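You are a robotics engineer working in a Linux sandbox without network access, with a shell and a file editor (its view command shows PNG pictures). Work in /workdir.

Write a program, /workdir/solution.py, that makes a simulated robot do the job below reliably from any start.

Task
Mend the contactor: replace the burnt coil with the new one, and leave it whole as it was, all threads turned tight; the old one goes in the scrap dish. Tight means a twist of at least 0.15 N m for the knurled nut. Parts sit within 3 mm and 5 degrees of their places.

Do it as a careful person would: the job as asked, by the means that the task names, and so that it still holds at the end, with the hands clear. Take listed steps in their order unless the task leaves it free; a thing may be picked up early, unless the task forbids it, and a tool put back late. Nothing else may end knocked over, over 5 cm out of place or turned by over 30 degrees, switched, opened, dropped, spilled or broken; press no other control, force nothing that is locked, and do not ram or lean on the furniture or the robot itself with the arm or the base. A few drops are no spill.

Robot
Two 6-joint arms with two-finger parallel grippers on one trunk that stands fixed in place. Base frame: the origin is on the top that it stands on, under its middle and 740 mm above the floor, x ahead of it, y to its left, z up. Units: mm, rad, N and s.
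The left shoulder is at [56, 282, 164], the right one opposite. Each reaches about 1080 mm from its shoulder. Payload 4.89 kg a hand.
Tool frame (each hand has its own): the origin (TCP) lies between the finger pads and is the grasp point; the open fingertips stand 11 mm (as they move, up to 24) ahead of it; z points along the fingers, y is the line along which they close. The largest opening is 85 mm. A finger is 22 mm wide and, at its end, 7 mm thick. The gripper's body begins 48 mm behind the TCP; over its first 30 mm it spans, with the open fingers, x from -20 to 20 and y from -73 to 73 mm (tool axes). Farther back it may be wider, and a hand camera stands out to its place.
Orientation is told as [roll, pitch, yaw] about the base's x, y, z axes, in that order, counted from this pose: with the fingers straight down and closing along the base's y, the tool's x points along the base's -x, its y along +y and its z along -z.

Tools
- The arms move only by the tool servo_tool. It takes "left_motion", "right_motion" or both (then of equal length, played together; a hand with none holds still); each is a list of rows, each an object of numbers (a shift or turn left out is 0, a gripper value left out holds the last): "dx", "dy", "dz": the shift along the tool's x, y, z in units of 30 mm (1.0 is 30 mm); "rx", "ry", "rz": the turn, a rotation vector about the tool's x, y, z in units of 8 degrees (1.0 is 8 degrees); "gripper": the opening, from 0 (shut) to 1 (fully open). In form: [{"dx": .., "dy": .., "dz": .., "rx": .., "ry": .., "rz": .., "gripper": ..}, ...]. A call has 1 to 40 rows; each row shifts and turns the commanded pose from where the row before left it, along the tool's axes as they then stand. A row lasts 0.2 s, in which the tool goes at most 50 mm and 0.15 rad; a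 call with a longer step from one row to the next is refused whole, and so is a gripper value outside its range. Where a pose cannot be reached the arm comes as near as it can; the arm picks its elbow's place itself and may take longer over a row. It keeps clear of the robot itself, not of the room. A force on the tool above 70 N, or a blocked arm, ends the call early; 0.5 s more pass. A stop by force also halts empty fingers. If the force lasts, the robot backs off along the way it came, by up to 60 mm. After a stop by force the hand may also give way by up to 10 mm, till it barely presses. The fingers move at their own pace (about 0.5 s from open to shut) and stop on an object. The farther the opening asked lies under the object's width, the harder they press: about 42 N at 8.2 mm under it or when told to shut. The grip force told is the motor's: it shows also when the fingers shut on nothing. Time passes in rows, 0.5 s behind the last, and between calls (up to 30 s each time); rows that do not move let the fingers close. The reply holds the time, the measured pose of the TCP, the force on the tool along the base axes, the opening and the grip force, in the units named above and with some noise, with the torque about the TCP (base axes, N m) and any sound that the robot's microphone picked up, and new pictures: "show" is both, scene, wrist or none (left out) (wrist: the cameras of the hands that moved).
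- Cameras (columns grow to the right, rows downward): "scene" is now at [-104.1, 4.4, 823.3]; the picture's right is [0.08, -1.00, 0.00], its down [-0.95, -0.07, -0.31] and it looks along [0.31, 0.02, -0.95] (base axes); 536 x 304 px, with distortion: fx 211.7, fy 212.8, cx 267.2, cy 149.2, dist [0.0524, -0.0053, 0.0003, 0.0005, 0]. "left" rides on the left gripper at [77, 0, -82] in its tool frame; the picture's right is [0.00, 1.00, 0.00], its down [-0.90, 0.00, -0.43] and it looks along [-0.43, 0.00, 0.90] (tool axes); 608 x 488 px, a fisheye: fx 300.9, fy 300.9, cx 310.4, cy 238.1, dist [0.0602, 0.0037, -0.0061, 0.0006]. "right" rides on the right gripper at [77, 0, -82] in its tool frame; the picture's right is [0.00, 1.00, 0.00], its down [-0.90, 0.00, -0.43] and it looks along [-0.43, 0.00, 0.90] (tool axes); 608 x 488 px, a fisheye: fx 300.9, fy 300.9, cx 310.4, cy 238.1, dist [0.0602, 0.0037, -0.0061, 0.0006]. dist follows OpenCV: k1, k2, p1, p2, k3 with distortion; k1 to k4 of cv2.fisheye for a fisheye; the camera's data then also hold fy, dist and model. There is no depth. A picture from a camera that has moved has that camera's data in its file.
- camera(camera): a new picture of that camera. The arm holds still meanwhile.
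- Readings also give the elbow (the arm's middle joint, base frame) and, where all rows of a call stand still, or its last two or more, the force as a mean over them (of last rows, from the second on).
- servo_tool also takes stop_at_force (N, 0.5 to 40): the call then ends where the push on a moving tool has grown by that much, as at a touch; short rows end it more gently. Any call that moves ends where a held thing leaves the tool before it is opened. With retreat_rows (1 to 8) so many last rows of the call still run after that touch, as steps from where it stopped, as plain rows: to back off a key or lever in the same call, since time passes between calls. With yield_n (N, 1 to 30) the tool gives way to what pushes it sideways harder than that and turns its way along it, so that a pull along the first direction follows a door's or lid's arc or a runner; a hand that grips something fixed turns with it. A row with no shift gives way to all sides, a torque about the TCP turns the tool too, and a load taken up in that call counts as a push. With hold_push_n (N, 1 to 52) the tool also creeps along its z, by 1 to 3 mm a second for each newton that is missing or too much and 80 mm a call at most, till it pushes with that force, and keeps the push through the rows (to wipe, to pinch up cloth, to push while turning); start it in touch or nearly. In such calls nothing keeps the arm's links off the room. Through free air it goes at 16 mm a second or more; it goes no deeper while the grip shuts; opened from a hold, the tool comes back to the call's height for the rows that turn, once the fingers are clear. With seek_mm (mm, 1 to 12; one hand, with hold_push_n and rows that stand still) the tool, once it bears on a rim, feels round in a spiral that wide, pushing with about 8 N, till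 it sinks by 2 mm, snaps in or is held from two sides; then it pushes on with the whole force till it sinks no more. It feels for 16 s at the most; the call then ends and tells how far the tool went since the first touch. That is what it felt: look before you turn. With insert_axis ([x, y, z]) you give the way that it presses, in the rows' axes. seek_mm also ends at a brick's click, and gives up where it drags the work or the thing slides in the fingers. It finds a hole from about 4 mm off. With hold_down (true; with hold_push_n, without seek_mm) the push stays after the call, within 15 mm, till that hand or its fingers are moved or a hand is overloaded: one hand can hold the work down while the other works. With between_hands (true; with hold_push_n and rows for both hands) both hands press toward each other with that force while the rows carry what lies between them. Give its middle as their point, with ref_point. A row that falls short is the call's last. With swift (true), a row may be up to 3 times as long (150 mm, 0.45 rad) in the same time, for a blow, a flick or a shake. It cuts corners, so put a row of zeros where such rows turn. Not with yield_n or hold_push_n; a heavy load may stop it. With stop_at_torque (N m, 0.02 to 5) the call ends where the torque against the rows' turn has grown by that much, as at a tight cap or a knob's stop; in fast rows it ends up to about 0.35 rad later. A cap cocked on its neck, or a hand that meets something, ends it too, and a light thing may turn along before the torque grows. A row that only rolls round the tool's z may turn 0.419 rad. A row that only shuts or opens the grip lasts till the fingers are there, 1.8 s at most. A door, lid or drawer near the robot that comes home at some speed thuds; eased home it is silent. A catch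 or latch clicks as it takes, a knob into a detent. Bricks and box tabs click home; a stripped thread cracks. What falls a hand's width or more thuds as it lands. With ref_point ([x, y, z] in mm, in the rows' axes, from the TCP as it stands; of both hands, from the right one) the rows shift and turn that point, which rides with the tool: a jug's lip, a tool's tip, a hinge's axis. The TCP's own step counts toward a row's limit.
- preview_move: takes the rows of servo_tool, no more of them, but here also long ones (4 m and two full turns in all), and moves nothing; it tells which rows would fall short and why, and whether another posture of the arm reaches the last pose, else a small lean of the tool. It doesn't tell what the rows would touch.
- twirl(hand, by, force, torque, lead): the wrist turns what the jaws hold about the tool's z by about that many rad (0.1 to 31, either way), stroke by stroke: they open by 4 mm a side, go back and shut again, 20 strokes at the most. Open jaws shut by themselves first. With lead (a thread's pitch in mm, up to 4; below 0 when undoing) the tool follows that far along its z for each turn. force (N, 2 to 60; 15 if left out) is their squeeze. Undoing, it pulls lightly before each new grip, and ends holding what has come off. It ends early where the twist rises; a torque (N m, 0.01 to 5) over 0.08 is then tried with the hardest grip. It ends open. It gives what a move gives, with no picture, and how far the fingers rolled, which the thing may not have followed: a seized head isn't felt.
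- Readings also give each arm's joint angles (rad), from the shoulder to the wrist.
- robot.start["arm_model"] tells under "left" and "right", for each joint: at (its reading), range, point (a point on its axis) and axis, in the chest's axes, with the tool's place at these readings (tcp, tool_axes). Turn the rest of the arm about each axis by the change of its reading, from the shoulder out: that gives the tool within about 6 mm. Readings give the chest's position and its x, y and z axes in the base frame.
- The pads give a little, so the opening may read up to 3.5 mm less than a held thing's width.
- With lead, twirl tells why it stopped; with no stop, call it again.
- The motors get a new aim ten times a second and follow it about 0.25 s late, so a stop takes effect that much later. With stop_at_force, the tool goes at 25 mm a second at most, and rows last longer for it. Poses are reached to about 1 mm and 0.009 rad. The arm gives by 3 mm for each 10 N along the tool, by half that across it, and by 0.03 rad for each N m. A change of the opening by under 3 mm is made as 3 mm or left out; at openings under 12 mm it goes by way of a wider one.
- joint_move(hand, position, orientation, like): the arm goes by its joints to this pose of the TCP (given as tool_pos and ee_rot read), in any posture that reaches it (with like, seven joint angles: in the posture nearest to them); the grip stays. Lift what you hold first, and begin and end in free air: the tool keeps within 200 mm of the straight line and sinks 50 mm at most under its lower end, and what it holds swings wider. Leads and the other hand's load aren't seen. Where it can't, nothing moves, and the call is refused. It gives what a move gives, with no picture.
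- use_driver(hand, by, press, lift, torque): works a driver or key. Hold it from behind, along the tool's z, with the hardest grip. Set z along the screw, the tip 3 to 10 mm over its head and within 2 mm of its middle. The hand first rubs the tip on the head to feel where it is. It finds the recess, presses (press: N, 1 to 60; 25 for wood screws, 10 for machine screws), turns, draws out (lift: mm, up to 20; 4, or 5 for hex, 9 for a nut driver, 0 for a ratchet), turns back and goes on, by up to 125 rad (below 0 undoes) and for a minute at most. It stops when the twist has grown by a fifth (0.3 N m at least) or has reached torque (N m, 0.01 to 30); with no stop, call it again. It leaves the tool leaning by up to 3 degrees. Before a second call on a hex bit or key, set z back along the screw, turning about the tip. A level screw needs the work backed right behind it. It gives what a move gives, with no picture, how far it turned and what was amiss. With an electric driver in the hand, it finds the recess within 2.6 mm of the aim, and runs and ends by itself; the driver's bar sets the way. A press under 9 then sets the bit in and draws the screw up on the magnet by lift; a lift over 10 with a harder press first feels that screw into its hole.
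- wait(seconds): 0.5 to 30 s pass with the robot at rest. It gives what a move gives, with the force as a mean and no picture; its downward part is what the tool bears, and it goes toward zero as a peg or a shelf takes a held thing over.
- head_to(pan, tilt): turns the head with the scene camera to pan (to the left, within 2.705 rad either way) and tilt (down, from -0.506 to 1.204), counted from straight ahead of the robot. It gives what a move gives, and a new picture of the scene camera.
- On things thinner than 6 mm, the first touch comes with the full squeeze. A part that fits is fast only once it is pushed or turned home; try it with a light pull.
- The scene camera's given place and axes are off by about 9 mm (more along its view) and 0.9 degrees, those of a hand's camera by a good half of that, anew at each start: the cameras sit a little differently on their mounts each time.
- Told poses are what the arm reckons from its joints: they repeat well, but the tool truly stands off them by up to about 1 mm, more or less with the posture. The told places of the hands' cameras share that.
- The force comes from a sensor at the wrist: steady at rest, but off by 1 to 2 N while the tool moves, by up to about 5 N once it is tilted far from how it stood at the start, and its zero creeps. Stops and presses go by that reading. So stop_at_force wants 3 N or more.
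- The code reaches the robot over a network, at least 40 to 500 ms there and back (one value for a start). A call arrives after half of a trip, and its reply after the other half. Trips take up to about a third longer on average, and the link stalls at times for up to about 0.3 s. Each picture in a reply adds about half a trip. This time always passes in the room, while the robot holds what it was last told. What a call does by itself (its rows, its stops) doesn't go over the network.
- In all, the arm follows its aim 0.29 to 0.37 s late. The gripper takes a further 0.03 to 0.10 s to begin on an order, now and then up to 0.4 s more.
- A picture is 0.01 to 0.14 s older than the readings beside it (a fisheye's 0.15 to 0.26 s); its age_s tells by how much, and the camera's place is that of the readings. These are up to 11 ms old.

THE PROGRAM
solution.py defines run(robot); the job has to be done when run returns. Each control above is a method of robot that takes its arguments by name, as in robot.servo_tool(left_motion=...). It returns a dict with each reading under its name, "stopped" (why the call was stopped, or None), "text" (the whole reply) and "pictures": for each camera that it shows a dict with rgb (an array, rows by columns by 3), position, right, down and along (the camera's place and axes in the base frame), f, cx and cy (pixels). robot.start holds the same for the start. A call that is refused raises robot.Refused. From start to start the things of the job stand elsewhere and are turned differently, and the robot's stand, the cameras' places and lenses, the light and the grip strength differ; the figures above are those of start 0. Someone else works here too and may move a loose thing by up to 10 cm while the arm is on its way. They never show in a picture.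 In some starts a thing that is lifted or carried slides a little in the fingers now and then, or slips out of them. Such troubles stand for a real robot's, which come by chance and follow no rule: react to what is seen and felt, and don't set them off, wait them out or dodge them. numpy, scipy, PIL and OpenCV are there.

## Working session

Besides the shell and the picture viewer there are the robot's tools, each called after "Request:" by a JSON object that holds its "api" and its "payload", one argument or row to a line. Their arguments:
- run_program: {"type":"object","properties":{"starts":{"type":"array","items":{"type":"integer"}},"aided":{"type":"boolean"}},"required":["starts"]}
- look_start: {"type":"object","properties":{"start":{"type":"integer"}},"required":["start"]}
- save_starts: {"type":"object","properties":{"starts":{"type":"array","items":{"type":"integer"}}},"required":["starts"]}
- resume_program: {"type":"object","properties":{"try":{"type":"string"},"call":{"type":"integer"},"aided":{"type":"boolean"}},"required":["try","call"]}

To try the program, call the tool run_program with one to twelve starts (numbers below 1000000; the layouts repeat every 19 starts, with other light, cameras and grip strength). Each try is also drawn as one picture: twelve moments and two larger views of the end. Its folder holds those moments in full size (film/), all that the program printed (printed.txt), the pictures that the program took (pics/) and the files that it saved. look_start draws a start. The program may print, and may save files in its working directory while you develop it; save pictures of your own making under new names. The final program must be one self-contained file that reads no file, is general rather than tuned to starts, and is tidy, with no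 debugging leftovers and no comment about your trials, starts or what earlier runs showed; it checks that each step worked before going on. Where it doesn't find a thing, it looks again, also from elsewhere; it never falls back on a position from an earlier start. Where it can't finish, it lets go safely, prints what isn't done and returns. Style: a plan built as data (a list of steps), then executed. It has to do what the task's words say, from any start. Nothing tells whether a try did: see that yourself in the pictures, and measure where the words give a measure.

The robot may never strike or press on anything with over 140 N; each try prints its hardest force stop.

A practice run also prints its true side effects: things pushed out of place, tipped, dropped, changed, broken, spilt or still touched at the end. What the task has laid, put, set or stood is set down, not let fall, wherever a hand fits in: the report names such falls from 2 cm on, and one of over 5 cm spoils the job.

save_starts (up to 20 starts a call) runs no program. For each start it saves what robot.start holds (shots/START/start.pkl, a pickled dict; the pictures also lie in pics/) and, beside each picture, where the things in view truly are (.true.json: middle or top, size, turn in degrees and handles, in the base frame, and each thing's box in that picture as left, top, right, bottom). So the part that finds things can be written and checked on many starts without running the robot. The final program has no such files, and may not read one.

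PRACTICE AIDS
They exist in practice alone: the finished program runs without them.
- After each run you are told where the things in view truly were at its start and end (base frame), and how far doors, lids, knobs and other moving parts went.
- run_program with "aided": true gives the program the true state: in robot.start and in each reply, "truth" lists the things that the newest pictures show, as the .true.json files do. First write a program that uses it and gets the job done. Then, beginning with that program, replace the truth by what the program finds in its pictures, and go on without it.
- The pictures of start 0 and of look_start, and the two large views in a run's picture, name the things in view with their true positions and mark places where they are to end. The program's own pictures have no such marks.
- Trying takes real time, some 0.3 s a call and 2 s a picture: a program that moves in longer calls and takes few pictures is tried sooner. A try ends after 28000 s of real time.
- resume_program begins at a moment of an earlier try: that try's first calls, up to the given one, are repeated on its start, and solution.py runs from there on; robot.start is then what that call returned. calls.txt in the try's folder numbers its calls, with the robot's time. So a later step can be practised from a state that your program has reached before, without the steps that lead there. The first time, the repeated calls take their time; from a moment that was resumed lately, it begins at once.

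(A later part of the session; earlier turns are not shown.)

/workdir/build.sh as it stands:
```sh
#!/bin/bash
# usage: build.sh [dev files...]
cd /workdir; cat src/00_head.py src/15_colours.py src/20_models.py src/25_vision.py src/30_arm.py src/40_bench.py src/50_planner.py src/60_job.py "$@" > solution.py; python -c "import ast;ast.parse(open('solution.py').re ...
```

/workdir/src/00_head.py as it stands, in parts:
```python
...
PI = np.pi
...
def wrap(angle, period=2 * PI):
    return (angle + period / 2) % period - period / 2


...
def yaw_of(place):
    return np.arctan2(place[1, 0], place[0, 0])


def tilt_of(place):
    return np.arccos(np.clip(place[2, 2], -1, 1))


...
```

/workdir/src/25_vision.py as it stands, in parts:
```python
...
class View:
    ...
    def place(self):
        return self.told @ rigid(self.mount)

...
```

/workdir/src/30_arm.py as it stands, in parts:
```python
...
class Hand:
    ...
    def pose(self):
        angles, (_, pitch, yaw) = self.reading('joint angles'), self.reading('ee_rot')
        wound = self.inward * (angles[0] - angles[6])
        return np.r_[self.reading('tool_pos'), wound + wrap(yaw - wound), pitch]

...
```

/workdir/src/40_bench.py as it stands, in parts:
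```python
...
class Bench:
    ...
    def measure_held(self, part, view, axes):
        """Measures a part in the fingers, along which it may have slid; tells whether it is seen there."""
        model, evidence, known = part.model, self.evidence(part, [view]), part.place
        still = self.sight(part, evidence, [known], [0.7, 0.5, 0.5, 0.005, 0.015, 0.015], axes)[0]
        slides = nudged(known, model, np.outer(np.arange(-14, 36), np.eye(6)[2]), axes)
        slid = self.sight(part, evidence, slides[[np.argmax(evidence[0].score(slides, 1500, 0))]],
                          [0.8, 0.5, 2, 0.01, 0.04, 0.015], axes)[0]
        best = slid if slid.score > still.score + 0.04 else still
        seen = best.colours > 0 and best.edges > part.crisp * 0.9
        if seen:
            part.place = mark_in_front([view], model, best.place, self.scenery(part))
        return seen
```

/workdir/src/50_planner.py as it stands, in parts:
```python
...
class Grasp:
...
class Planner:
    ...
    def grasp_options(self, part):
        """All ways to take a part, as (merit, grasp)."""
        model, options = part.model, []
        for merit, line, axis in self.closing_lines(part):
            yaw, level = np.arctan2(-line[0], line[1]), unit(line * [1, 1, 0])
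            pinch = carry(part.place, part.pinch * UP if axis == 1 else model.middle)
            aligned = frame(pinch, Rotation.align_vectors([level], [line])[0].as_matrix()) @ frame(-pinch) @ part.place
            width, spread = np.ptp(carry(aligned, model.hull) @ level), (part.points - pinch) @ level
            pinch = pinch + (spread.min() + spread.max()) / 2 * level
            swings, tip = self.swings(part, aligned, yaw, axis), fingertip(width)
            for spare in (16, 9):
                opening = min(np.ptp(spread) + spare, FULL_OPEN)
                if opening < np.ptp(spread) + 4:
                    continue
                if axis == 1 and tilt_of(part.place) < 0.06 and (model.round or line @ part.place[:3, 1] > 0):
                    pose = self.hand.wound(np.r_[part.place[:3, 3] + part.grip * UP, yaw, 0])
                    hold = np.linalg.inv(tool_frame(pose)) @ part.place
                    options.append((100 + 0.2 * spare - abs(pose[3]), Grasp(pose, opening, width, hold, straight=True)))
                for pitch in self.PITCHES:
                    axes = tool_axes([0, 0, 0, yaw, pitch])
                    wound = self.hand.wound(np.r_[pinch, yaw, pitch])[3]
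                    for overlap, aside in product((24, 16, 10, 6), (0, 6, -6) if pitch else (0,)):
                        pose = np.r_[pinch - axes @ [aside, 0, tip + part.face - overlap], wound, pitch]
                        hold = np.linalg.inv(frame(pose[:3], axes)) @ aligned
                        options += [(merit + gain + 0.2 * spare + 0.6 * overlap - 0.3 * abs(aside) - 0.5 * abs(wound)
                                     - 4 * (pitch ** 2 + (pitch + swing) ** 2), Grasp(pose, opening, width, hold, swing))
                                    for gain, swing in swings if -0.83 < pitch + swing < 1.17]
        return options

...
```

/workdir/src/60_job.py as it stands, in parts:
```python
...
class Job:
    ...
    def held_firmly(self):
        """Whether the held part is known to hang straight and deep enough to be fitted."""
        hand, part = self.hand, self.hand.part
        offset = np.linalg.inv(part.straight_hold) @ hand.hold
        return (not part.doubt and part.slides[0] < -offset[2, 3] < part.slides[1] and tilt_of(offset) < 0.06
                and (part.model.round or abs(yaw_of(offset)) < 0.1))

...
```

```bash
cd /workdir && python - <<'E'
import re
def sub(f,a,b):
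    s=open(f).read(); assert s.count(a)==1,(f,a,s.count(a)); open(f,'w').write(s.replace(a,b))
sub('src/50_planner.py',"""                if axis == 1 and tilt_of(part.place) < 0.06 and (model.round or line @ part.place[:3, 1] > 0):
""","""                if axis == 1 and tilt_of(part.place) < 0.06:
                    backward = not model.round and line @ part.place[:3, 1] < 0
""")
sub('src/50_planner.py',"""options.append((100 + 0.2 * spare - abs(pose[3]), Grasp(pose, opening, width, hold, straight=True)))""",
"""options.append((110 - 15 * backward + 0.2 * spare - abs(pose[3]),
                                    Grasp(pose, opening, width, hold, straight=True)))""")
sub('src/60_job.py',"abs(yaw_of(offset)) < 0.1))","abs(wrap(yaw_of(offset), PI)) < 0.1))")
sub('src/40_bench.py',"""        best = slid if slid.score > still.score + 0.04 else still
""","""        way = abs((slid.place - known)[:3, 3] @ axes[:, 2])
        best = slid if slid.score > still.score + (0.04 if way > 1.5 else 0.2) else still
""")
E
./build.sh dev/trace.py
```

```text
1935 solution.py
```

Request:
{"api": "run_program", "payload": {
  "starts": [1,2,3,4,5,6,7,8,9,10,11,12],
  "aided": true
}}

```text
start 1: the program ran to its end; ended at 876 s after 714 calls; force stops 0; side effects: none; picture: runs/018_start1/film.png
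truly, at the start (base frame, mm): new coil middle [104.0, 15.0, 14.0], turned 96.0 degrees; contactor cover middle [260.0, -10.0, 55.0], turned -90.0 degrees; knurled nut middle [229.0, 9.0, 95.0], turned -90.0 degrees; knurled nut middle [291.0, -29.0, 95.0], turned -90.0 degrees; con scrap top [265.0, -249.0, 4.0], turned 116.0 degrees; contactor leaflet middle [498.0, -3.0, 133.0], turned -81.0 degrees; scrap dish middle [265.0, -249.0, 14.0], turned 116.0 degrees
truly, at the end (base frame, mm): contactor cover middle [260.0, -10.0, 55.0], turned -90.0 degrees; knurled nut middle [166.0, 200.0, 9.0], turned 162.0 degrees; knurled nut middle [341.0, -141.0, 9.0], turned 159.0 degrees; burnt coil middle [265.0, -249.0, 18.0], turned -63.0 degrees; con scrap top [265.0, -249.0, 4.0], turned 116.0 degrees; contactor leaflet middle [498.0, -3.0, 133.0], turned -81.0 degrees
328.2 !! lift Failure stopped in row 4 (left hand): the held thing left the tool; the commanded pose is now the measured one [261.4  -9.7  83.   -0.   -0. ] w 0.0
537.8 REJECT near nut [v68] S(P([148.8  96.9   0. ] yaw -3 tilt 0) c-0.54 e0.00) False P([136.  121.1   0. ] yaw 0 tilt 0) err [-30.  -78.9  -0.5] true tilt 0 yaw 252.0
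562.0 !! grasp Failure there is no room for the fingers round the near nut [164.1  195.8   78.1   -2.09   0.  ] w 85.3
594.8 !! grasp Failure there is no room for the fingers round the near nut [165.1 204.5  78.4   2.1   0. ] w 85.3
627.7 !! grasp Failure there is no room for the fingers round the near nut [165.4  195.1   78.3   -2.09   0.  ] w 85.3
660.8 !! grasp Failure there is no room for the fingers round the near nut [164.7  204.4   78.6    2.09   0.  ] w 85.3
693.9 !! grasp Failure there is no room for the fingers round the near nut [166.   195.6   78.4   -2.09   0.  ] w 85.3
726.7 !! grasp Failure there is no room for the fingers round the near nut [165.5  204.6   78.4    2.09   0.  ] w 85.3
759.3 !! grasp Failure there is no room for the fingers round the near nut [165.4  195.3   78.5   -2.09  -0.  ] w 85.3
792.1 !! grasp Failure there is no room for the fingers round the near nut [165.5  204.2   78.6    2.09  -0.  ] w 85.3
825.0 !! grasp Failure there is no room for the fingers round the near nut [166.1  196.    78.2   -2.09  -0.  ] w 85.3
858.0 !! grasp Failure there is no room for the fingers round the near nut [164.6 204.   78.4   2.1   0. ] w 85.3
858.0 !! do Failure there is no room for the fingers round the near nut [164.6 204.   78.4   2.1   0. ] w 85.3
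Stopped: there is no room for the fingers round the near nut. Not done: screw the near nut tight; screw the far nut tight; take the hand away.
875.5 end cpu 166 views 108 mount [-0.07  0.64  0.21  0.01 -0.    0.  ]

start 2: the program ran to its end; ended at 1155 s after 707 calls; force stops 0; side effects: none; picture: runs/018_start2/film.png
truly, at the start (base frame, mm): new coil middle [66.0, 117.0, 14.0], turned -18.0 degrees; contactor cover middle [160.0, 40.0, 55.0], turned -90.0 degrees; knurled nut middle [129.0, 59.0, 95.0], turned -90.0 degrees; knurled nut middle [191.0, 21.0, 95.0], turned -90.0 degrees; con scrap top [105.0, -154.0, 4.0], turned -46.0 degrees; contactor leaflet middle [373.0, 161.0, 133.0], turned -99.0 degrees
truly, at the end (base frame, mm): contactor cover middle [160.0, 40.0, 55.0], turned -91.0 degrees; knurled nut middle [129.0, 59.0, 95.0], turned 132.0 degrees; knurled nut middle [191.0, 180.0, 9.0], turned -4.0 degrees; burnt coil middle [104.0, -155.0, 18.0], turned -90.0 degrees; con scrap top [105.0, -154.0, 4.0], turned -46.0 degrees; contactor leaflet middle [373.0, 161.0, 133.0], turned -99.0 degrees; scrap dish middle [105.0, -154.0, 14.0], turned -46.0 degrees
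-0.5  0.  26.5] tilt 0.2 c-0.02 e0.45 c-0.02 e0.46 w 23.5 err [ 1.   0.2 -0.2] true tilt 0 yaw 88.0
580.3 !! carry Failure the far nut has slid in the fingers [190.7  21.1 135.8  -0.    0. ] w 23.5
641.2 UNSEEN far nut v83 [-0.3 -0.2 26.3] tilt 0.0 c-0.03 e0.44 c-0.03 e0.45 w 23.5 err [ 1.2 -0.4 -0.1] true tilt 0 yaw 88.0
641.2 !! carry Failure the far nut has slid in the fingers [190.9  20.8 134.7   0.    0. ] w 23.5
704.8 UNSEEN far nut v92 [-0.4 -0.1 26.8] tilt 0.2 c-0.02 e0.46 c-0.02 e0.46 w 23.5 err [ 1.  -0.3 -0.2] true tilt 0 yaw 87.0
704.8 !! carry Failure the far nut has slid in the fingers [190.5  20.8 136.1   0.   -0. ] w 23.5
767.0 UNSEEN far nut v100 [-0.3  0.  26.1] tilt 0.0 c-0.03 e0.46 c-0.03 e0.46 w 23.5 err [ 0.5  0.1 -0.1] true tilt 0 yaw 87.0
767.0 !! carry Failure the far nut has slid in the fingers [191.2  21.1 135.5   0.    0. ] w 23.5
828.0 UNSEEN far nut v108 [ 0.1  0.  26.5] tilt 0.0 c-0.02 e0.48 c-0.02 e0.48 w 23.5 err [ 0.5  0.  -0.7] true tilt 0 yaw 87.0
828.0 !! carry Failure the far nut has slid in the fingers [190.5  20.  135.3  -0.   -0. ] w 23.5
888.9 UNSEEN far nut v116 [-0.2  0.1 27.1] tilt 0.0 c-0.02 e0.48 c-0.02 e0.49 w 23.5 err [0.4 0.  0. ] true tilt 0 yaw 87.0
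888.9 !! carry Failure the far nut has slid in the fingers [190.2  20.9 136.6  -0.   -0. ] w 23.5
950.2 UNSEEN far nut v124 [ 0.2 -0.  26.5] tilt 0.1 c-0.02 e0.46 c-0.02 e0.46 w 23.5 err [ 0.3 -0.2 -0. ] true tilt 0 yaw 87.0
950.2 !! carry Failure the far nut has slid in the fingers [191.5  20.8 136.   -0.    0. ] w 23.5
1012.5 UNSEEN far nut v132 [-0.1  0.1 26.3] tilt 0.1 c-0.02 e0.49 c-0.02 e0.49 w 23.5 err [ 1.3  0.2 -0.3] true tilt 0 yaw 86.0
1012.5 !! carry Failure the far nut has slid in the fingers [191.2  21.1 135.5  -0.    0. ] w 23.5
1073.6 UNSEEN far nut v140 [-0.   0.1 26.4] tilt 0.2 c-0.01 e0.46 c-0.01 e0.46 w 23.5 err [ 0.5  0.1 -0.8] true tilt 0 yaw 86.0
1073.6 !! carry Failure the far nut has slid in the fingers [190.5  21.  135.1  -0.    0. ] w 23.5
1134.3 UNSEEN far nut v148 [-0.1  0.1 26.7] tilt 0.1 c-0.01 e0.45 c-0.01 e0.45 w 23.5 err [ 0.8 -0.3 -0.6] true tilt 0 yaw 86.0
1134.3 !! carry Failure the far nut has slid in the fingers [191.8  20.7 135.6  -0.    0. ] w 23.5
1134.3 !! do Failure the far nut has slid in the fingers [191.8  20.7 135.6  -0.    0. ] w 23.5
Stopped: the far nut has slid in the fingers. Not done: screw the far nut tight; take the hand away.
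1154.5 end cpu 148 views 148 mount [ -4.18   2.48 -14.56   0.01   0.     0.01]

start 3: the program ran to its end; ended at 900 s after 408 calls; force stops 0; side effects: none; picture: runs/018_start3/film.png
truly, at the start (base frame, mm): new coil middle [156.0, -18.0, 14.0], turned -32.0 degrees; contactor cover middle [260.0, 90.0, 55.0], turned -90.0 degrees; knurled nut middle [229.0, 109.0, 95.0], turned -90.0 degrees; knurled nut middle [291.0, 71.0, 95.0], turned -90.0 degrees; con scrap top [290.0, -67.0, 4.0], turned -119.0 degrees; contactor leaflet middle [533.0, 115.0, 133.0], turned -92.0 degrees; scrap dish middle [290.0, -67.0, 14.0], turned -119.0 degrees
truly, at the end (base frame, mm): contactor cover middle [261.0, 90.0, 55.0], turned -90.0 degrees; knurled nut middle [229.0, 109.0, 95.0], turned 126.0 degrees; knurled nut middle [291.0, 71.0, 95.0], turned 139.0 degrees; burnt coil middle [290.0, -67.0, 18.0], turned -90.0 degrees; con scrap top [290.0, -67.0, 4.0], turned -119.0 degrees; scrap dish middle [290.0, -67.0, 14.0], turned -119.0 degrees; contactor leaflet middle [533.0, 115.0, 133.0], turned -92.0 degrees
292.7 SLID cover v25 [ 0.1  0.  50.4] tilt 0.4 c0.90 e0.70 c0.91 e0.05 w 56.1 err [ 1.  -0.1  0.7] true tilt 0 yaw 0.0
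517.5 REJECT near nut [v65] S(P([374.4 181.4   0. ] yaw 20 tilt 0) c-0.49 e0.00) False P([358.5 204.8   0. ] yaw 12 tilt 0) err [-20.5  59.8  -0.5] true tilt 0 yaw 226.0
567.0 UNSEEN near nut v72 [-0.2 -0.  26.5] tilt 0.1 c-0.04 e0.43 c-0.03 e0.43 w 24.1 err [ 0.3 -0.  -0.3] true tilt 0 yaw 226.0
567.0 !! carry Failure the near nut has slid in the fingers [379.1 145.  135.7  -0.    0. ] w 24.1
The contactor is mended.
900.0 end cpu 71 views 92 mount [ -3.78   4.95 -11.38  -0.01  -0.     0.01]

start 4: the program ran to its end; ended at 804 s after 341 calls; force stops 0; side effects: none; picture: runs/018_start4/film.png
truly, at the start (base frame, mm): new coil middle [178.0, -120.0, 14.0], turned -160.0 degrees; contactor cover middle [260.0, -10.0, 55.0], turned -90.0 degrees; knurled nut middle [229.0, 9.0, 95.0], turned -90.0 degrees; knurled nut middle [291.0, -29.0, 95.0], turned -90.0 degrees; con scrap top [340.0, -178.0, 4.0], turned -106.0 degrees; contactor leaflet middle [554.0, -112.0, 133.0], turned -91.0 degrees
truly, at the end (base frame, mm): contactor cover middle [260.0, -10.0, 55.0], turned -91.0 degrees; knurled nut middle [229.0, 9.0, 95.0], turned 147.0 degrees; knurled nut middle [291.0, -29.0, 95.0], turned 150.0 degrees; burnt coil middle [339.0, -179.0, 18.0], turned -91.0 degrees; con scrap top [340.0, -178.0, 4.0], turned -106.0 degrees; scrap dish middle [340.0, -178.0, 14.0], turned -106.0 degrees; contactor leaflet middle [554.0, -112.0, 133.0], turned -91.0 degrees
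The contactor is mended.
804.1 end cpu 48 views 79 mount [-3.24 -0.32 -4.02 -0.01  0.01  0.  ]

start 5: the program ran to its end; ended at 773 s after 340 calls; force stops 0; side effects: none; picture: runs/018_start5/film.png
truly, at the start (base frame, mm): new coil middle [173.0, -32.0, 14.0], turned 43.0 degrees; contactor cover middle [310.0, 40.0, 55.0], turned -90.0 degrees; knurled nut middle [279.0, 59.0, 95.0], turned -90.0 degrees; knurled nut middle [341.0, 21.0, 95.0], turned -90.0 degrees; con scrap top [341.0, -227.0, 4.0], turned -101.0 degrees; contactor leaflet middle [595.0, 18.0, 133.0], turned -93.0 degrees; scrap dish middle [341.0, -227.0, 14.0], turned -101.0 degrees
truly, at the end (base frame, mm): contactor cover middle [311.0, 40.0, 55.0], turned -90.0 degrees; knurled nut middle [279.0, 59.0, 95.0], turned 146.0 degrees; knurled nut middle [341.0, 21.0, 95.0], turned -140.0 degrees; burnt coil middle [340.0, -228.0, 18.0], turned -90.0 degrees; con scrap top [341.0, -227.0, 4.0], turned -101.0 degrees; contactor leaflet middle [595.0, 18.0, 133.0], turned -93.0 degrees; scrap dish middle [341.0, -227.0, 14.0], turned -101.0 degrees
140.9 SLID near nut v11 [-0.2  0.5 22.8] tilt 2.4 c0.65 e0.05 c0.86 e0.36 w 21.8 err [-0.  -0.6  1.1] true tilt 0 yaw 5.0
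The contactor is mended.
773.2 end cpu 47 views 77 mount [ 5.39 -0.86  1.71  0.    0.   -0.  ]

start 6: the program ran to its end; ended at 832 s after 400 calls; force stops 0; side effects: none; picture: runs/018_start6/film.png
truly, at the start (base frame, mm): new coil middle [133.0, 45.0, 14.0], turned -22.0 degrees; contactor cover middle [260.0, 90.0, 55.0], turned -90.0 degrees; knurled nut middle [229.0, 109.0, 95.0], turned -90.0 degrees; knurled nut middle [291.0, 71.0, 95.0], turned -90.0 degrees; con scrap top [287.0, -64.0, 4.0], turned -15.0 degrees; contactor leaflet middle [532.0, 45.0, 133.0], turned -98.0 degrees; scrap dish middle [287.0, -64.0, 14.0], turned -15.0 degrees
truly, at the end (base frame, mm): contactor cover middle [260.0, 90.0, 55.0], turned -90.0 degrees; knurled nut middle [229.0, 109.0, 95.0], turned 61.0 degrees; knurled nut middle [291.0, 71.0, 95.0], turned 130.0 degrees; burnt coil middle [287.0, -64.0, 18.0], turned -60.0 degrees; con scrap top [287.0, -64.0, 4.0], turned -15.0 degrees; scrap dish middle [287.0, -64.0, 14.0], turned -15.0 degrees; contactor leaflet middle [532.0, 45.0, 133.0], turned -98.0 degrees
398.0 !! carry Failure stopped in row 4 (left hand): the held thing left the tool; the commanded pose is now the measured one [115.4 153.8 102.9  -0.   -0. ] w 0.0
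438.9 REJECT armature [v59 v60 v61] S(P([162.9 153.8   0. ] yaw 170 tilt 0) c0.64 e0.09) False P([ 95.9 154.6  32.1] yaw 178 tilt 113) err [-54.6  -1.1   7. ] true tilt 0 yaw 0.0
The contactor is mended.
831.5 end cpu 129 views 94 mount [ -0.68   7.29 -10.44  -0.01   0.    -0.  ]

start 7: the program ran to its end; ended at 801 s after 394 calls; force stops 0; side effects: none; picture: runs/018_start7/film.png
truly, at the start (base frame, mm): new coil middle [87.0, -13.0, 14.0], turned 83.0 degrees; contactor cover middle [210.0, 40.0, 55.0], turned -90.0 degrees; knurled nut middle [179.0, 59.0, 95.0], turned -90.0 degrees; knurled nut middle [241.0, 21.0, 95.0], turned -90.0 degrees; con scrap top [257.0, -219.0, 4.0], turned -99.0 degrees; contactor leaflet middle [489.0, 83.0, 133.0], turned -96.0 degrees
truly, at the end (base frame, mm): contactor cover middle [211.0, 39.0, 55.0], turned -90.0 degrees; knurled nut middle [179.0, 59.0, 95.0], turned 12.0 degrees; knurled nut middle [241.0, 21.0, 95.0], turned 36.0 degrees; burnt coil middle [257.0, -219.0, 18.0], turned 120.0 degrees; con scrap top [258.0, -219.0, 4.0], turned -99.0 degrees; contactor leaflet middle [489.0, 83.0, 133.0], turned -96.0 degrees; scrap dish middle [258.0, -219.0, 14.0], turned -99.0 degrees
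127.4 SLID near nut v11 [ 0.5  0.7 28.7] tilt 2.3 c0.81 e0.25 c0.84 e0.26 w 22.0 err [-1.  -0.1 -1.7] true tilt 0 yaw 209.0
218.8 SLID far nut v17 [-0.2  0.6 28.4] tilt 1.2 c0.08 e0.34 c0.09 e0.35 w 23.5 err [-1.   0.5 -2.1] true tilt 0 yaw 247.0
The contactor is mended.
800.9 end cpu 99 views 86 mount [ 1.28 -0.66  1.01 -0.01  0.    0.  ]

start 8: the program ran to its end; ended at 762 s after 366 calls; force stops 0; side effects: none; picture: runs/018_start8/film.png
truly, at the start (base frame, mm): new coil middle [150.0, -71.0, 14.0], turned -57.0 degrees; contactor cover middle [310.0, 90.0, 55.0], turned -90.0 degrees; knurled nut middle [279.0, 109.0, 95.0], turned -90.0 degrees; knurled nut middle [341.0, 71.0, 95.0], turned -90.0 degrees; con scrap top [338.0, -129.0, 4.0], turned -152.0 degrees; contactor leaflet middle [569.0, 111.0, 133.0], turned -88.0 degrees; scrap dish middle [338.0, -129.0, 14.0], turned -152.0 degrees
truly, at the end (base frame, mm): contactor cover middle [310.0, 89.0, 55.0], turned -90.0 degrees; knurled nut middle [279.0, 109.0, 95.0], turned 112.0 degrees; knurled nut middle [341.0, 71.0, 95.0], turned 78.0 degrees; burnt coil middle [339.0, -129.0, 18.0], turned -121.0 degrees; con scrap top [338.0, -129.0, 4.0], turned -152.0 degrees; contactor leaflet middle [569.0, 111.0, 133.0], turned -88.0 degrees; scrap dish middle [338.0, -129.0, 14.0], turned -152.0 degrees
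312.0 !! lift Failure stopped in row 4 (left hand): the held thing left the tool; the commanded pose is now the measured one [309.1  91.   85.5   0.    0. ] w 0.0
The contactor is mended.
762.1 end cpu 74 views 81 mount [ 2.09  3.91  4.81  0.   -0.   -0.01]

start 9: the program ran to its end; ended at 924 s after 429 calls; force stops 0; side effects: none; picture: runs/018_start9/film.png
truly, at the start (base frame, mm): new coil middle [83.0, 65.0, 14.0], turned -10.0 degrees; contactor cover middle [210.0, 40.0, 55.0], turned -90.0 degrees; knurled nut middle [179.0, 59.0, 95.0], turned -90.0 degrees; knurled nut middle [241.0, 21.0, 95.0], turned -90.0 degrees; con scrap top [243.0, -193.0, 4.0], turned -76.0 degrees; contactor leaflet middle [480.0, 33.0, 133.0], turned -92.0 degrees
truly, at the end (base frame, mm): contactor cover middle [210.0, 40.0, 55.0], turned -90.0 degrees; knurled nut middle [179.0, 59.0, 95.0], turned 150.0 degrees; knurled nut middle [241.0, 21.0, 95.0], turned 34.0 degrees; burnt coil middle [244.0, -193.0, 18.0], turned -60.0 degrees; con scrap top [243.0, -193.0, 4.0], turned -76.0 degrees; contactor leaflet middle [480.0, 33.0, 133.0], turned -92.0 degrees; scrap dish middle [243.0, -193.0, 14.0], turned -76.0 degrees
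235.2 UNSEEN far nut v17 [ 0.4  0.3 26.6] tilt 0.1 c-0.03 e0.41 c-0.03 e0.41 w 23.2 err [-0.8  0.6 -0. ] true tilt 0 yaw 147.0
490.4 SLID cover v63 [-0.7 -0.5 62.6] tilt 0.3 c0.75 e0.11 c1.28 e0.78 w 56.0 err [ 0.1 -0.6 -0.2] true tilt 0 yaw 0.0
657.6 REJECT near nut [v75] S(P([179.   58.8  86.5] yaw -0 tilt 0) c0.23 e0.56) False P([178.8  58.7  90.2] yaw -0 tilt 0) err [-0.2 -0.3  3.7] true tilt 0 yaw 241.0
735.7 UNSEEN far nut v84 [ 0.  -0.5 27. ] tilt 0.1 c-0.02 e0.41 c-0.02 e0.41 w 23.2 err [-0.1 -0.5 -0.4] true tilt 0 yaw 148.0
735.7 !! carry Failure the far nut has slid in the fingers [320.  133.  136.1  -0.    0. ] w 23.2
The contactor is mended.
923.9 end cpu 80 views 95 mount [  4.93  -1.05 -14.36   0.01  -0.01  -0.01]

start 10: the program ran to its end; ended at 810 s after 372 calls; force stops 0; side effects: none; picture: runs/018_start10/film.png
truly, at the start (base frame, mm): new coil middle [176.0, 99.0, 14.0], turned 176.0 degrees; contactor cover middle [260.0, 40.0, 55.0], turned -90.0 degrees; knurled nut middle [229.0, 59.0, 95.0], turned -90.0 degrees; knurled nut middle [291.0, 21.0, 95.0], turned -90.0 degrees; con scrap top [307.0, -140.0, 4.0], turned -94.0 degrees; contactor leaflet middle [535.0, 35.0, 133.0], turned -94.0 degrees; scrap dish middle [307.0, -140.0, 14.0], turned -94.0 degrees
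truly, at the end (base frame, mm): contactor cover middle [260.0, 40.0, 55.0], turned -90.0 degrees; knurled nut middle [229.0, 59.0, 95.0], turned 146.0 degrees; knurled nut middle [291.0, 21.0, 95.0], turned 48.0 degrees; burnt coil middle [308.0, -140.0, 18.0], turned -90.0 degrees; con scrap top [307.0, -140.0, 4.0], turned -94.0 degrees; contactor leaflet middle [535.0, 35.0, 133.0], turned -94.0 degrees; scrap dish middle [307.0, -140.0, 14.0], turned -94.0 degrees
143.5 SLID near nut v12 [-0.1 -0.2 22.2] tilt 1.0 c0.91 e0.31 c0.86 e0.50 w 22.1 err [-0.2 -1.1  0.3] true tilt 0 yaw -56.0
268.1 SLID cover v22 [-0.4  0.3 54.9] tilt 0.4 c0.38 e0.15 c0.69 e0.70 w 55.9 err [ 0.3 -0.2  0.2] true tilt 0 yaw 0.0
385.3 !! carry Failure stopped in row 5 (left hand): the held thing left the tool; the commanded pose is now the measured one [260.4  107.1   99.2   -1.63  -0.  ] w 0.0
The contactor is mended.
810.1 end cpu 76 views 84 mount [ 0.45 -0.21  3.26 -0.   -0.01 -0.01]

start 11: the program ran to its end; ended at 753 s after 337 calls; force stops 0; side effects: none; picture: runs/018_start11/film.png
truly, at the start (base frame, mm): new coil middle [102.0, -66.0, 14.0], turned 42.0 degrees; contactor cover middle [260.0, 90.0, 55.0], turned -90.0 degrees; knurled nut middle [229.0, 109.0, 95.0], turned -90.0 degrees; knurled nut middle [291.0, 71.0, 95.0], turned -90.0 degrees; con scrap top [332.0, -58.0, 4.0], turned -77.0 degrees; contactor leaflet middle [537.0, 16.0, 133.0], turned -91.0 degrees; scrap dish middle [332.0, -58.0, 14.0], turned -77.0 degrees
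truly, at the end (base frame, mm): contactor cover middle [260.0, 90.0, 55.0], turned -91.0 degrees; knurled nut middle [229.0, 109.0, 95.0], turned 148.0 degrees; knurled nut middle [291.0, 71.0, 95.0], turned 20.0 degrees; burnt coil middle [333.0, -58.0, 18.0], turned -90.0 degrees; con scrap top [332.0, -58.0, 4.0], turned -77.0 degrees; scrap dish middle [332.0, -58.0, 14.0], turned -77.0 degrees; contactor leaflet middle [537.0, 16.0, 133.0], turned -91.0 degrees
The contactor is mended.
752.6 end cpu 48 views 76 mount [-1.91 -4.36 -4.19  0.   -0.    0.01]

start 12: the program ran to its end; ended at 663 s after 341 calls; force stops 0; side effects: none; picture: runs/018_start12/film.png
truly, at the start (base frame, mm): new coil middle [296.0, 229.0, 14.0], turned -154.0 degrees; contactor cover middle [310.0, 90.0, 55.0], turned -90.0 degrees; knurled nut middle [279.0, 109.0, 95.0], turned -90.0 degrees; knurled nut middle [341.0, 71.0, 95.0], turned -90.0 degrees; con scrap top [311.0, -115.0, 4.0], turned -111.0 degrees; contactor leaflet middle [573.0, 148.0, 133.0], turned -88.0 degrees; scrap dish middle [311.0, -115.0, 14.0], turned -111.0 degrees
truly, at the end (base frame, mm): contactor cover middle [310.0, 90.0, 55.0], turned -90.0 degrees; knurled nut middle [279.0, 109.0, 95.0], turned -38.0 degrees; knurled nut middle [341.0, 71.0, 95.0], turned 144.0 degrees; burnt coil middle [312.0, -116.0, 18.0], turned -90.0 degrees; con scrap top [311.0, -115.0, 4.0], turned -111.0 degrees; contactor leaflet middle [573.0, 148.0, 133.0], turned -88.0 degrees; scrap dish middle [311.0, -115.0, 14.0], turned -111.0 degrees
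The contactor is mended.
662.9 end cpu 47 views 79 mount [-0.76  2.3   4.49 -0.   -0.    0.  ]
```

```bash
cd /workdir; grep -n -A42 "REJECT near nut" runs/018_start1/log.txt | cut -c1-260; echo; grep -n -A22 '!! lift' runs/018_start1/log.txt | cut -c1-230; ls runs/018_start1 runs/018_start2
```

```text
196: 537.8    REJECT near nut [v68] S(P([148.8  96.9   0. ] yaw -3 tilt 0) c-0.54 e0.00) False P([136.  121.1   0. ] yaw 0 tilt 0) err [-30.  -78.9  -0.5] true tilt 0 yaw 252.0
197- 537.8    viewpoint near nut -> [ 75.96 121.07 214.25   0.     0.  ] (0.2s)
198- 537.8    way_to [ 75.96 121.07 214.25   0.     0.  ] 85.00 -> [[135.99 121.07 214.25   0.     0.  ] [ 75.96 121.07 214.25   0.     0.  ]] (0.0s)
199- 541.5    scan near nut [v69] [138.78 121.42   0.  ] 260 [[ 0.    0.    1.  ] [ 0.87  0.    0.49] [ 1.    0.   -0.01] [ 0.    0 -> [S(P([166.6 199.2   0. ] yaw -73 tilt 0) c1.06 e0.52) S(P([178.9 200.1   5.5] yaw 3 tilt 61) c1.12 e0.47) S(P([172.  201.6  1
200- 541.5    examine near nut P([166.6 199.2   0. ] yaw -73 tilt 0)
201- 541.5     viewpoint near nut [] -> [171.03 199.21  78.8   -0.     0.  ] (0.2s)
202- 541.5     way_to [171.03 199.21  78.8   -0.     0.  ] 85.30 -> [[171.03 199.21 214.25  -0.     0.  ] [171.03 199.21  78.8   -0.     0.  ]] (0.0s)
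203- 548.8     viewpoint near nut [[171.03 199.21  78.8   -0.     0.  ]] -> [164.32 203.08  78.8    2.09   0.  ] (0.2s)
204- 548.8     way_to [164.32 203.08  78.8    2.09   0.  ] 85.30 -> [[164.32 203.08  78.8    2.09   0.  ]] (0.0s)
205- 553.9     viewpoint near nut [[171.03 199.21  78.8   -0.     0.  ] [164.32 203.08  78.8    2.09   0.  ]] -> [164.32 195.33  78.8   -2.09   0.  ] (0.2s)
206- 553.9     way_to [164.32 195.33  78.8   -2.09   0.  ] 85.30 -> [[164.32 195.33  78.8   -2.09   0.  ]] (0.0s)
207- 562.0     sight_freely near nut [<<run_path>.Evidence object at 0x7f6614140bd0> <<run_path>.Evidence object at 0x7f6614141850> <<run_path>.Evidence object at 0x7f6614141650>] [166.55 199.21   8.5 ] -> S(P([166.8 199.4  -0.1] yaw 18 tilt 2) c1.06 e0.51) (3
208- 562.0     accept near nut [v70 v71 v72] S(P([166.6 199.9   0. ] yaw 23 tilt 0) c1.07 e0.52) False P([166.6 199.9   0. ] yaw 23 tilt 0) err [ 0.6 -0.1 -0.5] true tilt 0 yaw 252.0
209- 562.0     out of reach [[166.63 199.86  26.5    0.     0.  ]]
210- 562.0     out of reach [[166.63 199.86  26.5    0.52   0.  ]]
211- 562.0     out of reach [[166.63 199.86  26.5   -0.52   0.  ]]
212- 562.0     out of reach [[166.63 199.86  26.5    1.05   0.  ]]
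213- 562.0     out of reach [[166.63 199.86  26.5   -1.05   0.  ]]
214- 562.0     out of reach [[166.63 199.86  26.5    1.57   0.  ]]
215- 562.0     out of reach [[166.63 199.86  26.5   -1.57   0.  ]]
216- 562.0     out of reach [[166.63 199.86  26.5   -2.09   0.  ]]
217- 562.0     out of reach [[166.63 199.86  26.5    2.09   0.  ]]
218- 562.0     out of reach [[166.63 199.86  26.5   -2.62   0.  ]]
219- 562.0     out of reach [[166.63 199.86  26.5   -3.14   0.  ]]
220- 562.0     out of reach [[166.63 199.86  26.5    0.     0.  ]]
221- 562.0     out of reach [[166.63 199.86  26.5    0.52   0.  ]]
222- 562.0     out of reach [[166.63 199.86  26.5   -0.52   0.  ]]
223- 562.0     out of reach [[166.63 199.86  26.5    1.05   0.  ]]
224- 562.0     out of reach [[166.63 199.86  26.5   -1.05   0.  ]]
225- 562.0     out of reach [[166.63 199.86  26.5    1.57   0.  ]]
226- 562.0     out of reach [[166.63 199.86  26.5   -1.57   0.  ]]
227- 562.0     out of reach [[166.63 199.86  26.5   -2.09   0.  ]]
228- 562.0     out of reach [[166.63 199.86  26.5    2.09   0.  ]]
229- 562.0     out of reach [[166.63 199.86  26.5   -2.62   0.  ]]
230- 562.0     out of reach [[166.63 199.86  26.5   -3.14   0.  ]]
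231- 562.0     out of reach [[166.63 199.85  27.84  -0.     0.  ]]
232- 562.0     out of reach [[166.63 199.86  27.84  -0.52   0.  ]]
233- 562.0     out of reach [[166.64 199.85  27.84   0.52   0.  ]]
234- 562.0     !! grasp Failure there is no room for the fingers round the near nut [164.1  195.8   78.1   -2.09   0.  ] w 85.3
235- 562.0   recover near nut
236- 574.8   viewpoint near nut -> [196.65 251.84 214.25  -2.09   0.  ] (0.2s)
237- 574.8   way_to [196.65 251.84 214.25  -2.09   0.  ] 85.30 -> [[164.1  195.8  214.25  -2.09   0.  ] [196.65 251.84 214.25  -2.09   0.  ]] (0.0s)
238- 577.8   scan near nut [v73] [165.96 199.22   0.  ] 260 [[ 0.    0.    1.  ] [ 0.87  0.    0.49] [ 1.    0.   -0.01] [ 0.    0 -> [S(P([167.  200.5   0. ] yaw -18 tilt 0) c1.08 e0.53) S(P([164.7 196.4  17. ] yaw 109 tilt 180) c1.19 e0.44) S(P([163.9 188.9 

102: 328.2     !! lift Failure stopped in row 4 (left hand): the held thing left the tool; the commanded pose is now the measured one [261.4  -9.7  83.   -0.   -0. ] w 0.0
103- 328.2   recover burnt coil
104- 331.3   viewpoint burnt coil -> [273.87  -9.74 242.13   0.     0.35] (0.2s)
105- 331.3   way_to [273.87  -9.74 242.13   0.     0.35] 85.00 -> [[261.4   -9.7  242.13  -0.     0.  ] [273.87  -9.74 242.13   0.     0.35]] (0.0s)
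106- 334.5   scan burnt coil [v34] [261.65 -10.93   0.  ] 260 [[ 0.    0.    1.  ] [ 0.97 -0.    0.24] [-0.    1.   -0.  ] [-0.98  0 -> [S(P([262.   -9.2  39. ] yaw 178 tilt 180) c0.98 e0.16) S(P([276.3  -9.4  21.6] yaw 178 tilt 7
107- 334.5   examine burnt coil P([262.   -9.2  39. ] yaw 178 tilt 180)
108- 334.5    viewpoint burnt coil [] -> [260.3   -9.2  108.21   0.     0.  ] (0.2s)
109- 334.5    way_to [260.3   -9.2  108.21   0.     0.  ] 85.30 -> [[260.3   -9.2  242.13   0.     0.  ] [260.3   -9.2  108.21   0.     0.  ]] (0.0s)
110- 349.5    viewpoint burnt coil [[260.3   -9.2  108.21   0.     0.  ]] -> [262.81 -10.64 108.21   2.09   0.  ] (0.3s)
111- 349.5    way_to [262.81 -10.64 108.21   2.09   0.  ] 85.30 -> [[260.3   -9.2  123.21   0.     0.  ] [262.81 -10.64 123.21   2.09   0.  ] [262.81 -10.64 108.21   2.09   0.  ]] (0.2s)
112- 355.6    viewpoint burnt coil [[260.3   -9.2  108.21   0.     0.  ] [262.81 -10.64 108.21   2.09   0.  ]] -> [272.49   9.01 148.84  -2.09   0.  ] (0.2s)
113- 355.6    way_to [272.49   9.01 148.84  -2.09   0.  ] 85.30 -> [[262.81 -10.64 148.84   2.09   0.  ] [272.49   9.01 148.84  -2.09   0.  ]] (0.0s)
114- 364.2    sight_freely burnt coil [<<run_path>.Evidence object at 0x7f6614140a50> <<run_path>.Evidence object at 0x7f66182b0a50> <<run_path>.Evidence object at 0x7f66141412d0>] [261.98  -9.2   25.  ] -> S(P([276.   -9.7  28.4]
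115- 364.2    accept burnt coil [v35 v36 v37] S(P([261.1  -9.9  16. ] yaw -3 tilt 0) c0.91 e0.25) False P([261.1  -9.9  16. ] yaw -3 tilt 0) err [ 1.1  0.1 -0. ] true tilt 0 yaw -3.0
116- 364.2   take burnt coil
117- 364.2    grasp burnt coil False -> Grasp([261.13  -9.88  49.    -3.19   0.  ] open 54 w 38 swing 0.00 True) (0.2s)
118- 364.2    way_to [261.13  -9.88  82.5   -3.19   0.  ] 85.30 -> [[261.13  -9.88 148.84  -3.19   0.  ] [261.13  -9.88  82.5   -3.19   0.  ]] (0.0s)
119- 381.6    accept burnt coil [v38] S(P([261.2 -10.2  16. ] yaw -4 tilt 0) c0.77 e0.21) True P([261.2 -10.2  16. ] yaw -4 tilt 0) err [ 1.2 -0.2 -0. ] true tilt 0 yaw -3.0
120- 388.4    lower 49.00 49.00 -> 0.20 (0.0s)
121- 390.3    lift
122- 392.5     held burnt coil v39 [-0.5  0.3 33.4] tilt 0.5 c0.74 e0.25 c0.75 e0.25 w 38.0 err [ 0.5 -0.3 -0.1] true tilt 0 yaw -4.0
123- 392.5   dish_spot -> [ 271.32 -247.58   40.66   -2.68   -0.3 ] (0.1s)
124- 392.5   carry f
runs/018_start1:
calls.txt
d034_scan_burnt_coil.pkl
d037_examine_burnt_coil.pkl
d068_locate_near_nut.pkl
d069_scan_near_nut.pkl
d072_examine_near_nut.pkl
d073_scan_near_nut.pkl
d076_examine_near_nut.pkl
d077_scan_near_nut.pkl
d080_examine_near_nut.pkl
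d081_scan_near_nut.pkl
d084_examine_near_nut.pkl
d085_scan_near_nut.pkl
d088_examine_near_nut.pkl
d089_scan_near_nut.pkl
d092_examine_near_nut.pkl
d093_scan_near_nut.pkl
d096_examine_near_nut.pkl
d097_scan_near_nut.pkl
d100_examine_near_nut.pkl
d101_scan_near_nut.pkl
d104_examine_near_nut.pkl
d105_scan_near_nut.pkl
d108_examine_near_nut.pkl
film
film.png
log.txt
pics
printed.txt
solution.py

runs/018_start2:
calls.txt
d075_held_far_nut.pkl
d076_scan_far_nut.pkl
d079_examine_far_nut.pkl
d083_held_far_nut.pkl
d084_scan_far_nut.pkl
d087_examine_far_nut.pkl
d092_held_far_nut.pkl
d093_scan_far_nut.pkl
d096_examine_far_nut.pkl
d100_held_far_nut.pkl
d101_scan_far_nut.pkl
d104_examine_far_nut.pkl
d108_held_far_nut.pkl
d109_scan_far_nut.pkl
d112_examine_far_nut.pkl
d116_held_far_nut.pkl
d117_scan_far_nut.pkl
d120_examine_far_nut.pkl
d124_held_far_nut.pkl
d125_scan_far_nut.pkl
d128_examine_far_nut.pkl
d132_held_far_nut.pkl
d133_scan_far_nut.pkl
d136_examine_far_nut.pkl
d140_held_far_nut.pkl
d141_scan_far_nut.pkl
d144_examine_far_nut.pkl
d148_held_far_nut.pkl
film
film.png
log.txt
pics
printed.txt
solution.py
```

```bash
cd /workdir && grep -n -A40 '!! carry' runs/018_start6/log.txt | grep -v way_to | cut -c1-250 | head -50; echo;  grep -n -A30 '!! carry' runs/018_start10/log.txt | grep -v way_to | cut -c1-250
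```

```text
156: 398.0     !! carry Failure stopped in row 4 (left hand): the held thing left the tool; the commanded pose is now the measured one [115.4 153.8 102.9  -0.   -0. ] w 0.0
157- 398.0   recover armature
158- 400.8   viewpoint armature -> [ 47.73 153.97 239.47   0.     0.  ] (0.2s)
160- 403.4   scan armature [v58] [135.67 155.43   0.  ] 260 [[ 0.    0.    1.  ] [ 0.65  0.75  0.11] [ 0.65 -0.75  0.11] [-0.65 -0 -> [S(P([ 95.9 154.6  32.1] yaw 178 tilt 113) c0.79 e0.16) S(P([ 95. 165.  25.] yaw -117 tilt 90) c0.85 e0.13) S(P([121
161- 403.4   examine armature P([ 95.9 154.6  32.1] yaw 178 tilt 113)
162- 403.4    viewpoint armature [] -> [109.4  153.91 110.97  -0.     0.  ] (0.2s)
164- 426.8    viewpoint armature [[109.4  153.91 110.97  -0.     0.  ]] -> [113.87 151.33 110.97   2.09   0.  ] (0.2s)
166- 431.4    viewpoint armature [[109.4  153.91 110.97  -0.     0.  ] [113.87 151.33 110.97   2.09   0.  ]] -> [113.87 156.49 110.97  -2.09   0.  ] (0.2s)
168- 438.9    sight_freely armature [<<run_path>.Evidence object at 0x7fda6037c450> <<run_path>.Evidence object at 0x7fda6037d550> <<run_path>.Evidence object at 0x7fda6037d6d0>] [112.38 153.91  25.01] -> S(P([147.6 155.   15. ] yaw -3 tilt 77) c0.63
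169- 438.9    REJECT armature [v59 v60 v61] S(P([162.9 153.8   0. ] yaw 170 tilt 0) c0.64 e0.09) False P([ 95.9 154.6  32.1] yaw 178 tilt 113) err [-54.6  -1.1   7. ] true tilt 0 yaw 0.0
171- 461.9   scan armature [v62] [323.35 152.97   0.  ] 260 [[ 0.    0.    1.  ] [ 0.65  0.75  0.11] [ 0.65 -0.75  0.11] [-0.65 -0 -> [S(P([163.8 135.9   6.8] yaw -4 tilt 63) c0.79 e0.21) S(P([166.7 155.9  36. ] yaw -1 tilt 180) c0.88 e0.15) S(P([166
172- 461.9   examine armature P([163.8 135.9   6.8] yaw -4 tilt 63)
173- 461.9    viewpoint armature [] -> [161.88 151.86 101.09   0.     0.  ] (0.2s)
175- 486.1    viewpoint armature [[161.88 151.86 101.09   0.     0.  ]] -> [166.35 149.28 101.09   2.09   0.  ] (0.2s)
177- 490.6    viewpoint armature [[161.88 151.86 101.09   0.     0.  ] [166.35 149.28 101.09   2.09   0.  ]] -> [166.35 154.44 101.09  -2.09   0.  ] (0.2s)
179- 498.1    sight_freely armature [<<run_path>.Evidence object at 0x7fda6037c7d0> <<run_path>.Evidence object at 0x7fda6037d7d0> <<run_path>.Evidence object at 0x7fda6037db50>] [164.86 151.86  15.13] -> S(P([149.1 159.6  13.1] yaw -67 tilt 77) c0.6
180- 498.1    accept armature [v63 v64 v65] S(P([166.  154.9   0. ] yaw 180 tilt 0) c0.78 e0.23) False P([166.  154.9   0. ] yaw 180 tilt 0) err [-1.  -0.1  0. ] true tilt 0 yaw 0.0
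181- 498.1   take armature
182- 498.1    grasp armature True -> Grasp([165.96 154.94  33.    -3.15   0.  ] open 56 w 40 swing 0.00 True) (0.2s)
184- 518.8    accept armature [v66] S(P([166.3 155.1   0. ] yaw 180 tilt 0) c0.73 e0.31) True P([166.3 155.1   0. ] yaw 180 tilt 0) err [-0.7  0.1  0. ] true tilt 0 yaw 0.0
185- 525.2    lower 33.00 33.00 -> -0.10 (0.0s)
186- 527.0    lift
187- 529.1     held armature v67 [ 0.3 -0.1 33.2] tilt 0.3 c0.73 e0.30 c0.74 e0.30 w 39.6 err [-1.  -0.3 -0.4] true tilt 0 yaw 0.0
188- 529.1   insert armature
189- 529.1    carry f
191- 531.5     held armature v68 [ 0.7 -0.1 33.4] tilt 0.4 c0.74 e0.29 c0.74 e0.30 w 39.6 err [-0.6  0.3 -0.2] true tilt 0 yaw 0.0
192- 534.3     held armature v69 [ 0.8 -0.1 33.4] tilt 0.7 c0.65 e0.23 c0.65 e0.23 w 39.6 err [-0.2 -0.2 -0.2] true tilt 0 yaw 0.0
193- 540.4     held armature v70 [ 1.8  0.4 33.3] tilt 1.4 c0.60 e0.36 c0.59 e0.36 w 39.6 err [-0.  -0.7 -1. ] true tilt 1 yaw 180.0
194- 542.2     held armature v71 [ 1.9  0.2 33.2] tilt 1.9 c0.61 e0.31 c0.58 e0.31 w 39.6 err [-0.6  0.1  0. ] true tilt 1 yaw 180.0
195- 548.5    lower 71.18 67.18 -> 0.12 (0.0s)
196- 548.5    release

133: 385.3     !! carry Failure stopped in row 5 (left hand): the held thing left the tool; the commanded pose is now the measured one [260.4  107.1   99.2   -1.63  -0.  ] w 0.0
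134- 385.3   recover new coil
135- 388.4   viewpoint new coil -> [261.   172.92 232.87  -1.57   0.  ] (0.2s)
137- 391.6   scan new coil [v47] [258.4   98.58   0.  ] 260 [[ 0.    0.    1.  ] [ 0.97 -0.    0.24] [-0.    1.   -0.  ] [-0.98  0 -> [S(P([180.  104.4   0. ] yaw -96 tilt 0) c0.95 e0.38) S(P([180.  104.3   0. ] yaw 84 tilt 0) c0.97 e0.37) S(P([180.1
138- 391.6   examine new coil P([180.  104.4   0. ] yaw -96 tilt 0)
139- 391.6    viewpoint new coil [] -> [180.04 106.1   97.21  -1.57   0.  ] (0.2s)
141- 407.2    viewpoint new coil [[180.04 106.1   97.21  -1.57   0.  ]] -> [181.49 103.59  97.21  -3.67   0.  ] (0.2s)
143- 413.1    viewpoint new coil [[180.04 106.1   97.21  -1.57   0.  ] [181.49 103.59  97.21  -3.67   0.  ]] -> [157.84 104.43  94.21  -0.    -0.25] (0.2s)
145- 421.8    sight_freely new coil [<<run_path>.Evidence object at 0x7fcd0ade2650> <<run_path>.Evidence object at 0x7fcd0acf8650> <<run_path>.Evidence object at 0x7fcd0ade3f50>] [180.04 104.43  14.  ] -> S(P([180.2 104.5  -0.1] yaw -96 tilt 0) c0.94
146- 421.8    accept new coil [v48 v49 v50] S(P([180.2 104.5   0. ] yaw -96 tilt 0) c0.94 e0.41) False P([180.2 104.5   0. ] yaw -96 tilt 0) err [ 0.2 -0.5  0. ] true tilt 0 yaw 263.0
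147- 421.8   take new coil
148- 421.8    grasp new coil True -> Grasp([180.16 104.54  33.    -1.68   0.  ] open 54 w 38 swing 0.00 True) (0.2s)
150- 439.6    accept new coil [v51] S(P([180.2 104.5   0. ] yaw -96 tilt 0) c0.96 e0.50) True P([180.2 104.5   0. ] yaw -96 tilt 0) err [ 0.2 -0.5  0. ] true tilt 0 yaw 263.0
151- 446.6    lower 33.00 33.00 -> 0.90 (0.0s)
152- 448.5    lift
153- 450.9     held new coil v52 [-0.6  0.7 34.1] tilt 0.1 c0.75 e0.49 c0.75 e0.49 w 37.9 err [ 0.7 -0.5 -0.6] true tilt 0 yaw 264.0
154- 450.9   insert new coil
155- 450.9    carry f
157- 453.6     held new coil v53 [-0.2  0.7 34.4] tilt 0.1 c0.73 e0.49 c0.73 e0.49 w 37.9 err [ 0.9 -0.4 -0.5] true tilt 0 yaw 264.0
158- 458.0     held new coil v54 [-0.3 -0.2 34.2] tilt 0.2 c0.71 e0.46 c0.71 e0.47 w 37.9 err [ 0.5 -0.1 -1.1] true tilt 0 yaw -4.0
159- 460.9     held new coil v55 [-0.6 -0.2 34.2] tilt 0.4 c0.56 e0.45 c0.57 e0.45 w 37.9 err [ 1.1 -0.1 -0.2] true tilt 0 yaw 0.0
160- 469.6    lower 50.21 46.21 -> -0.31 (0.0s)
161- 469.6    release
162- 472.6    accept new coil [v56] S(P([260.8  39.2  16. ] yaw 0 tilt 0) c0.86 e0.39) True P([260.8  39.2  16. ] yaw 0 tilt 0) err [0.8 0.2 0. ] true tilt 0 yaw 0.0
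163- 472.6  do put the armature back
```

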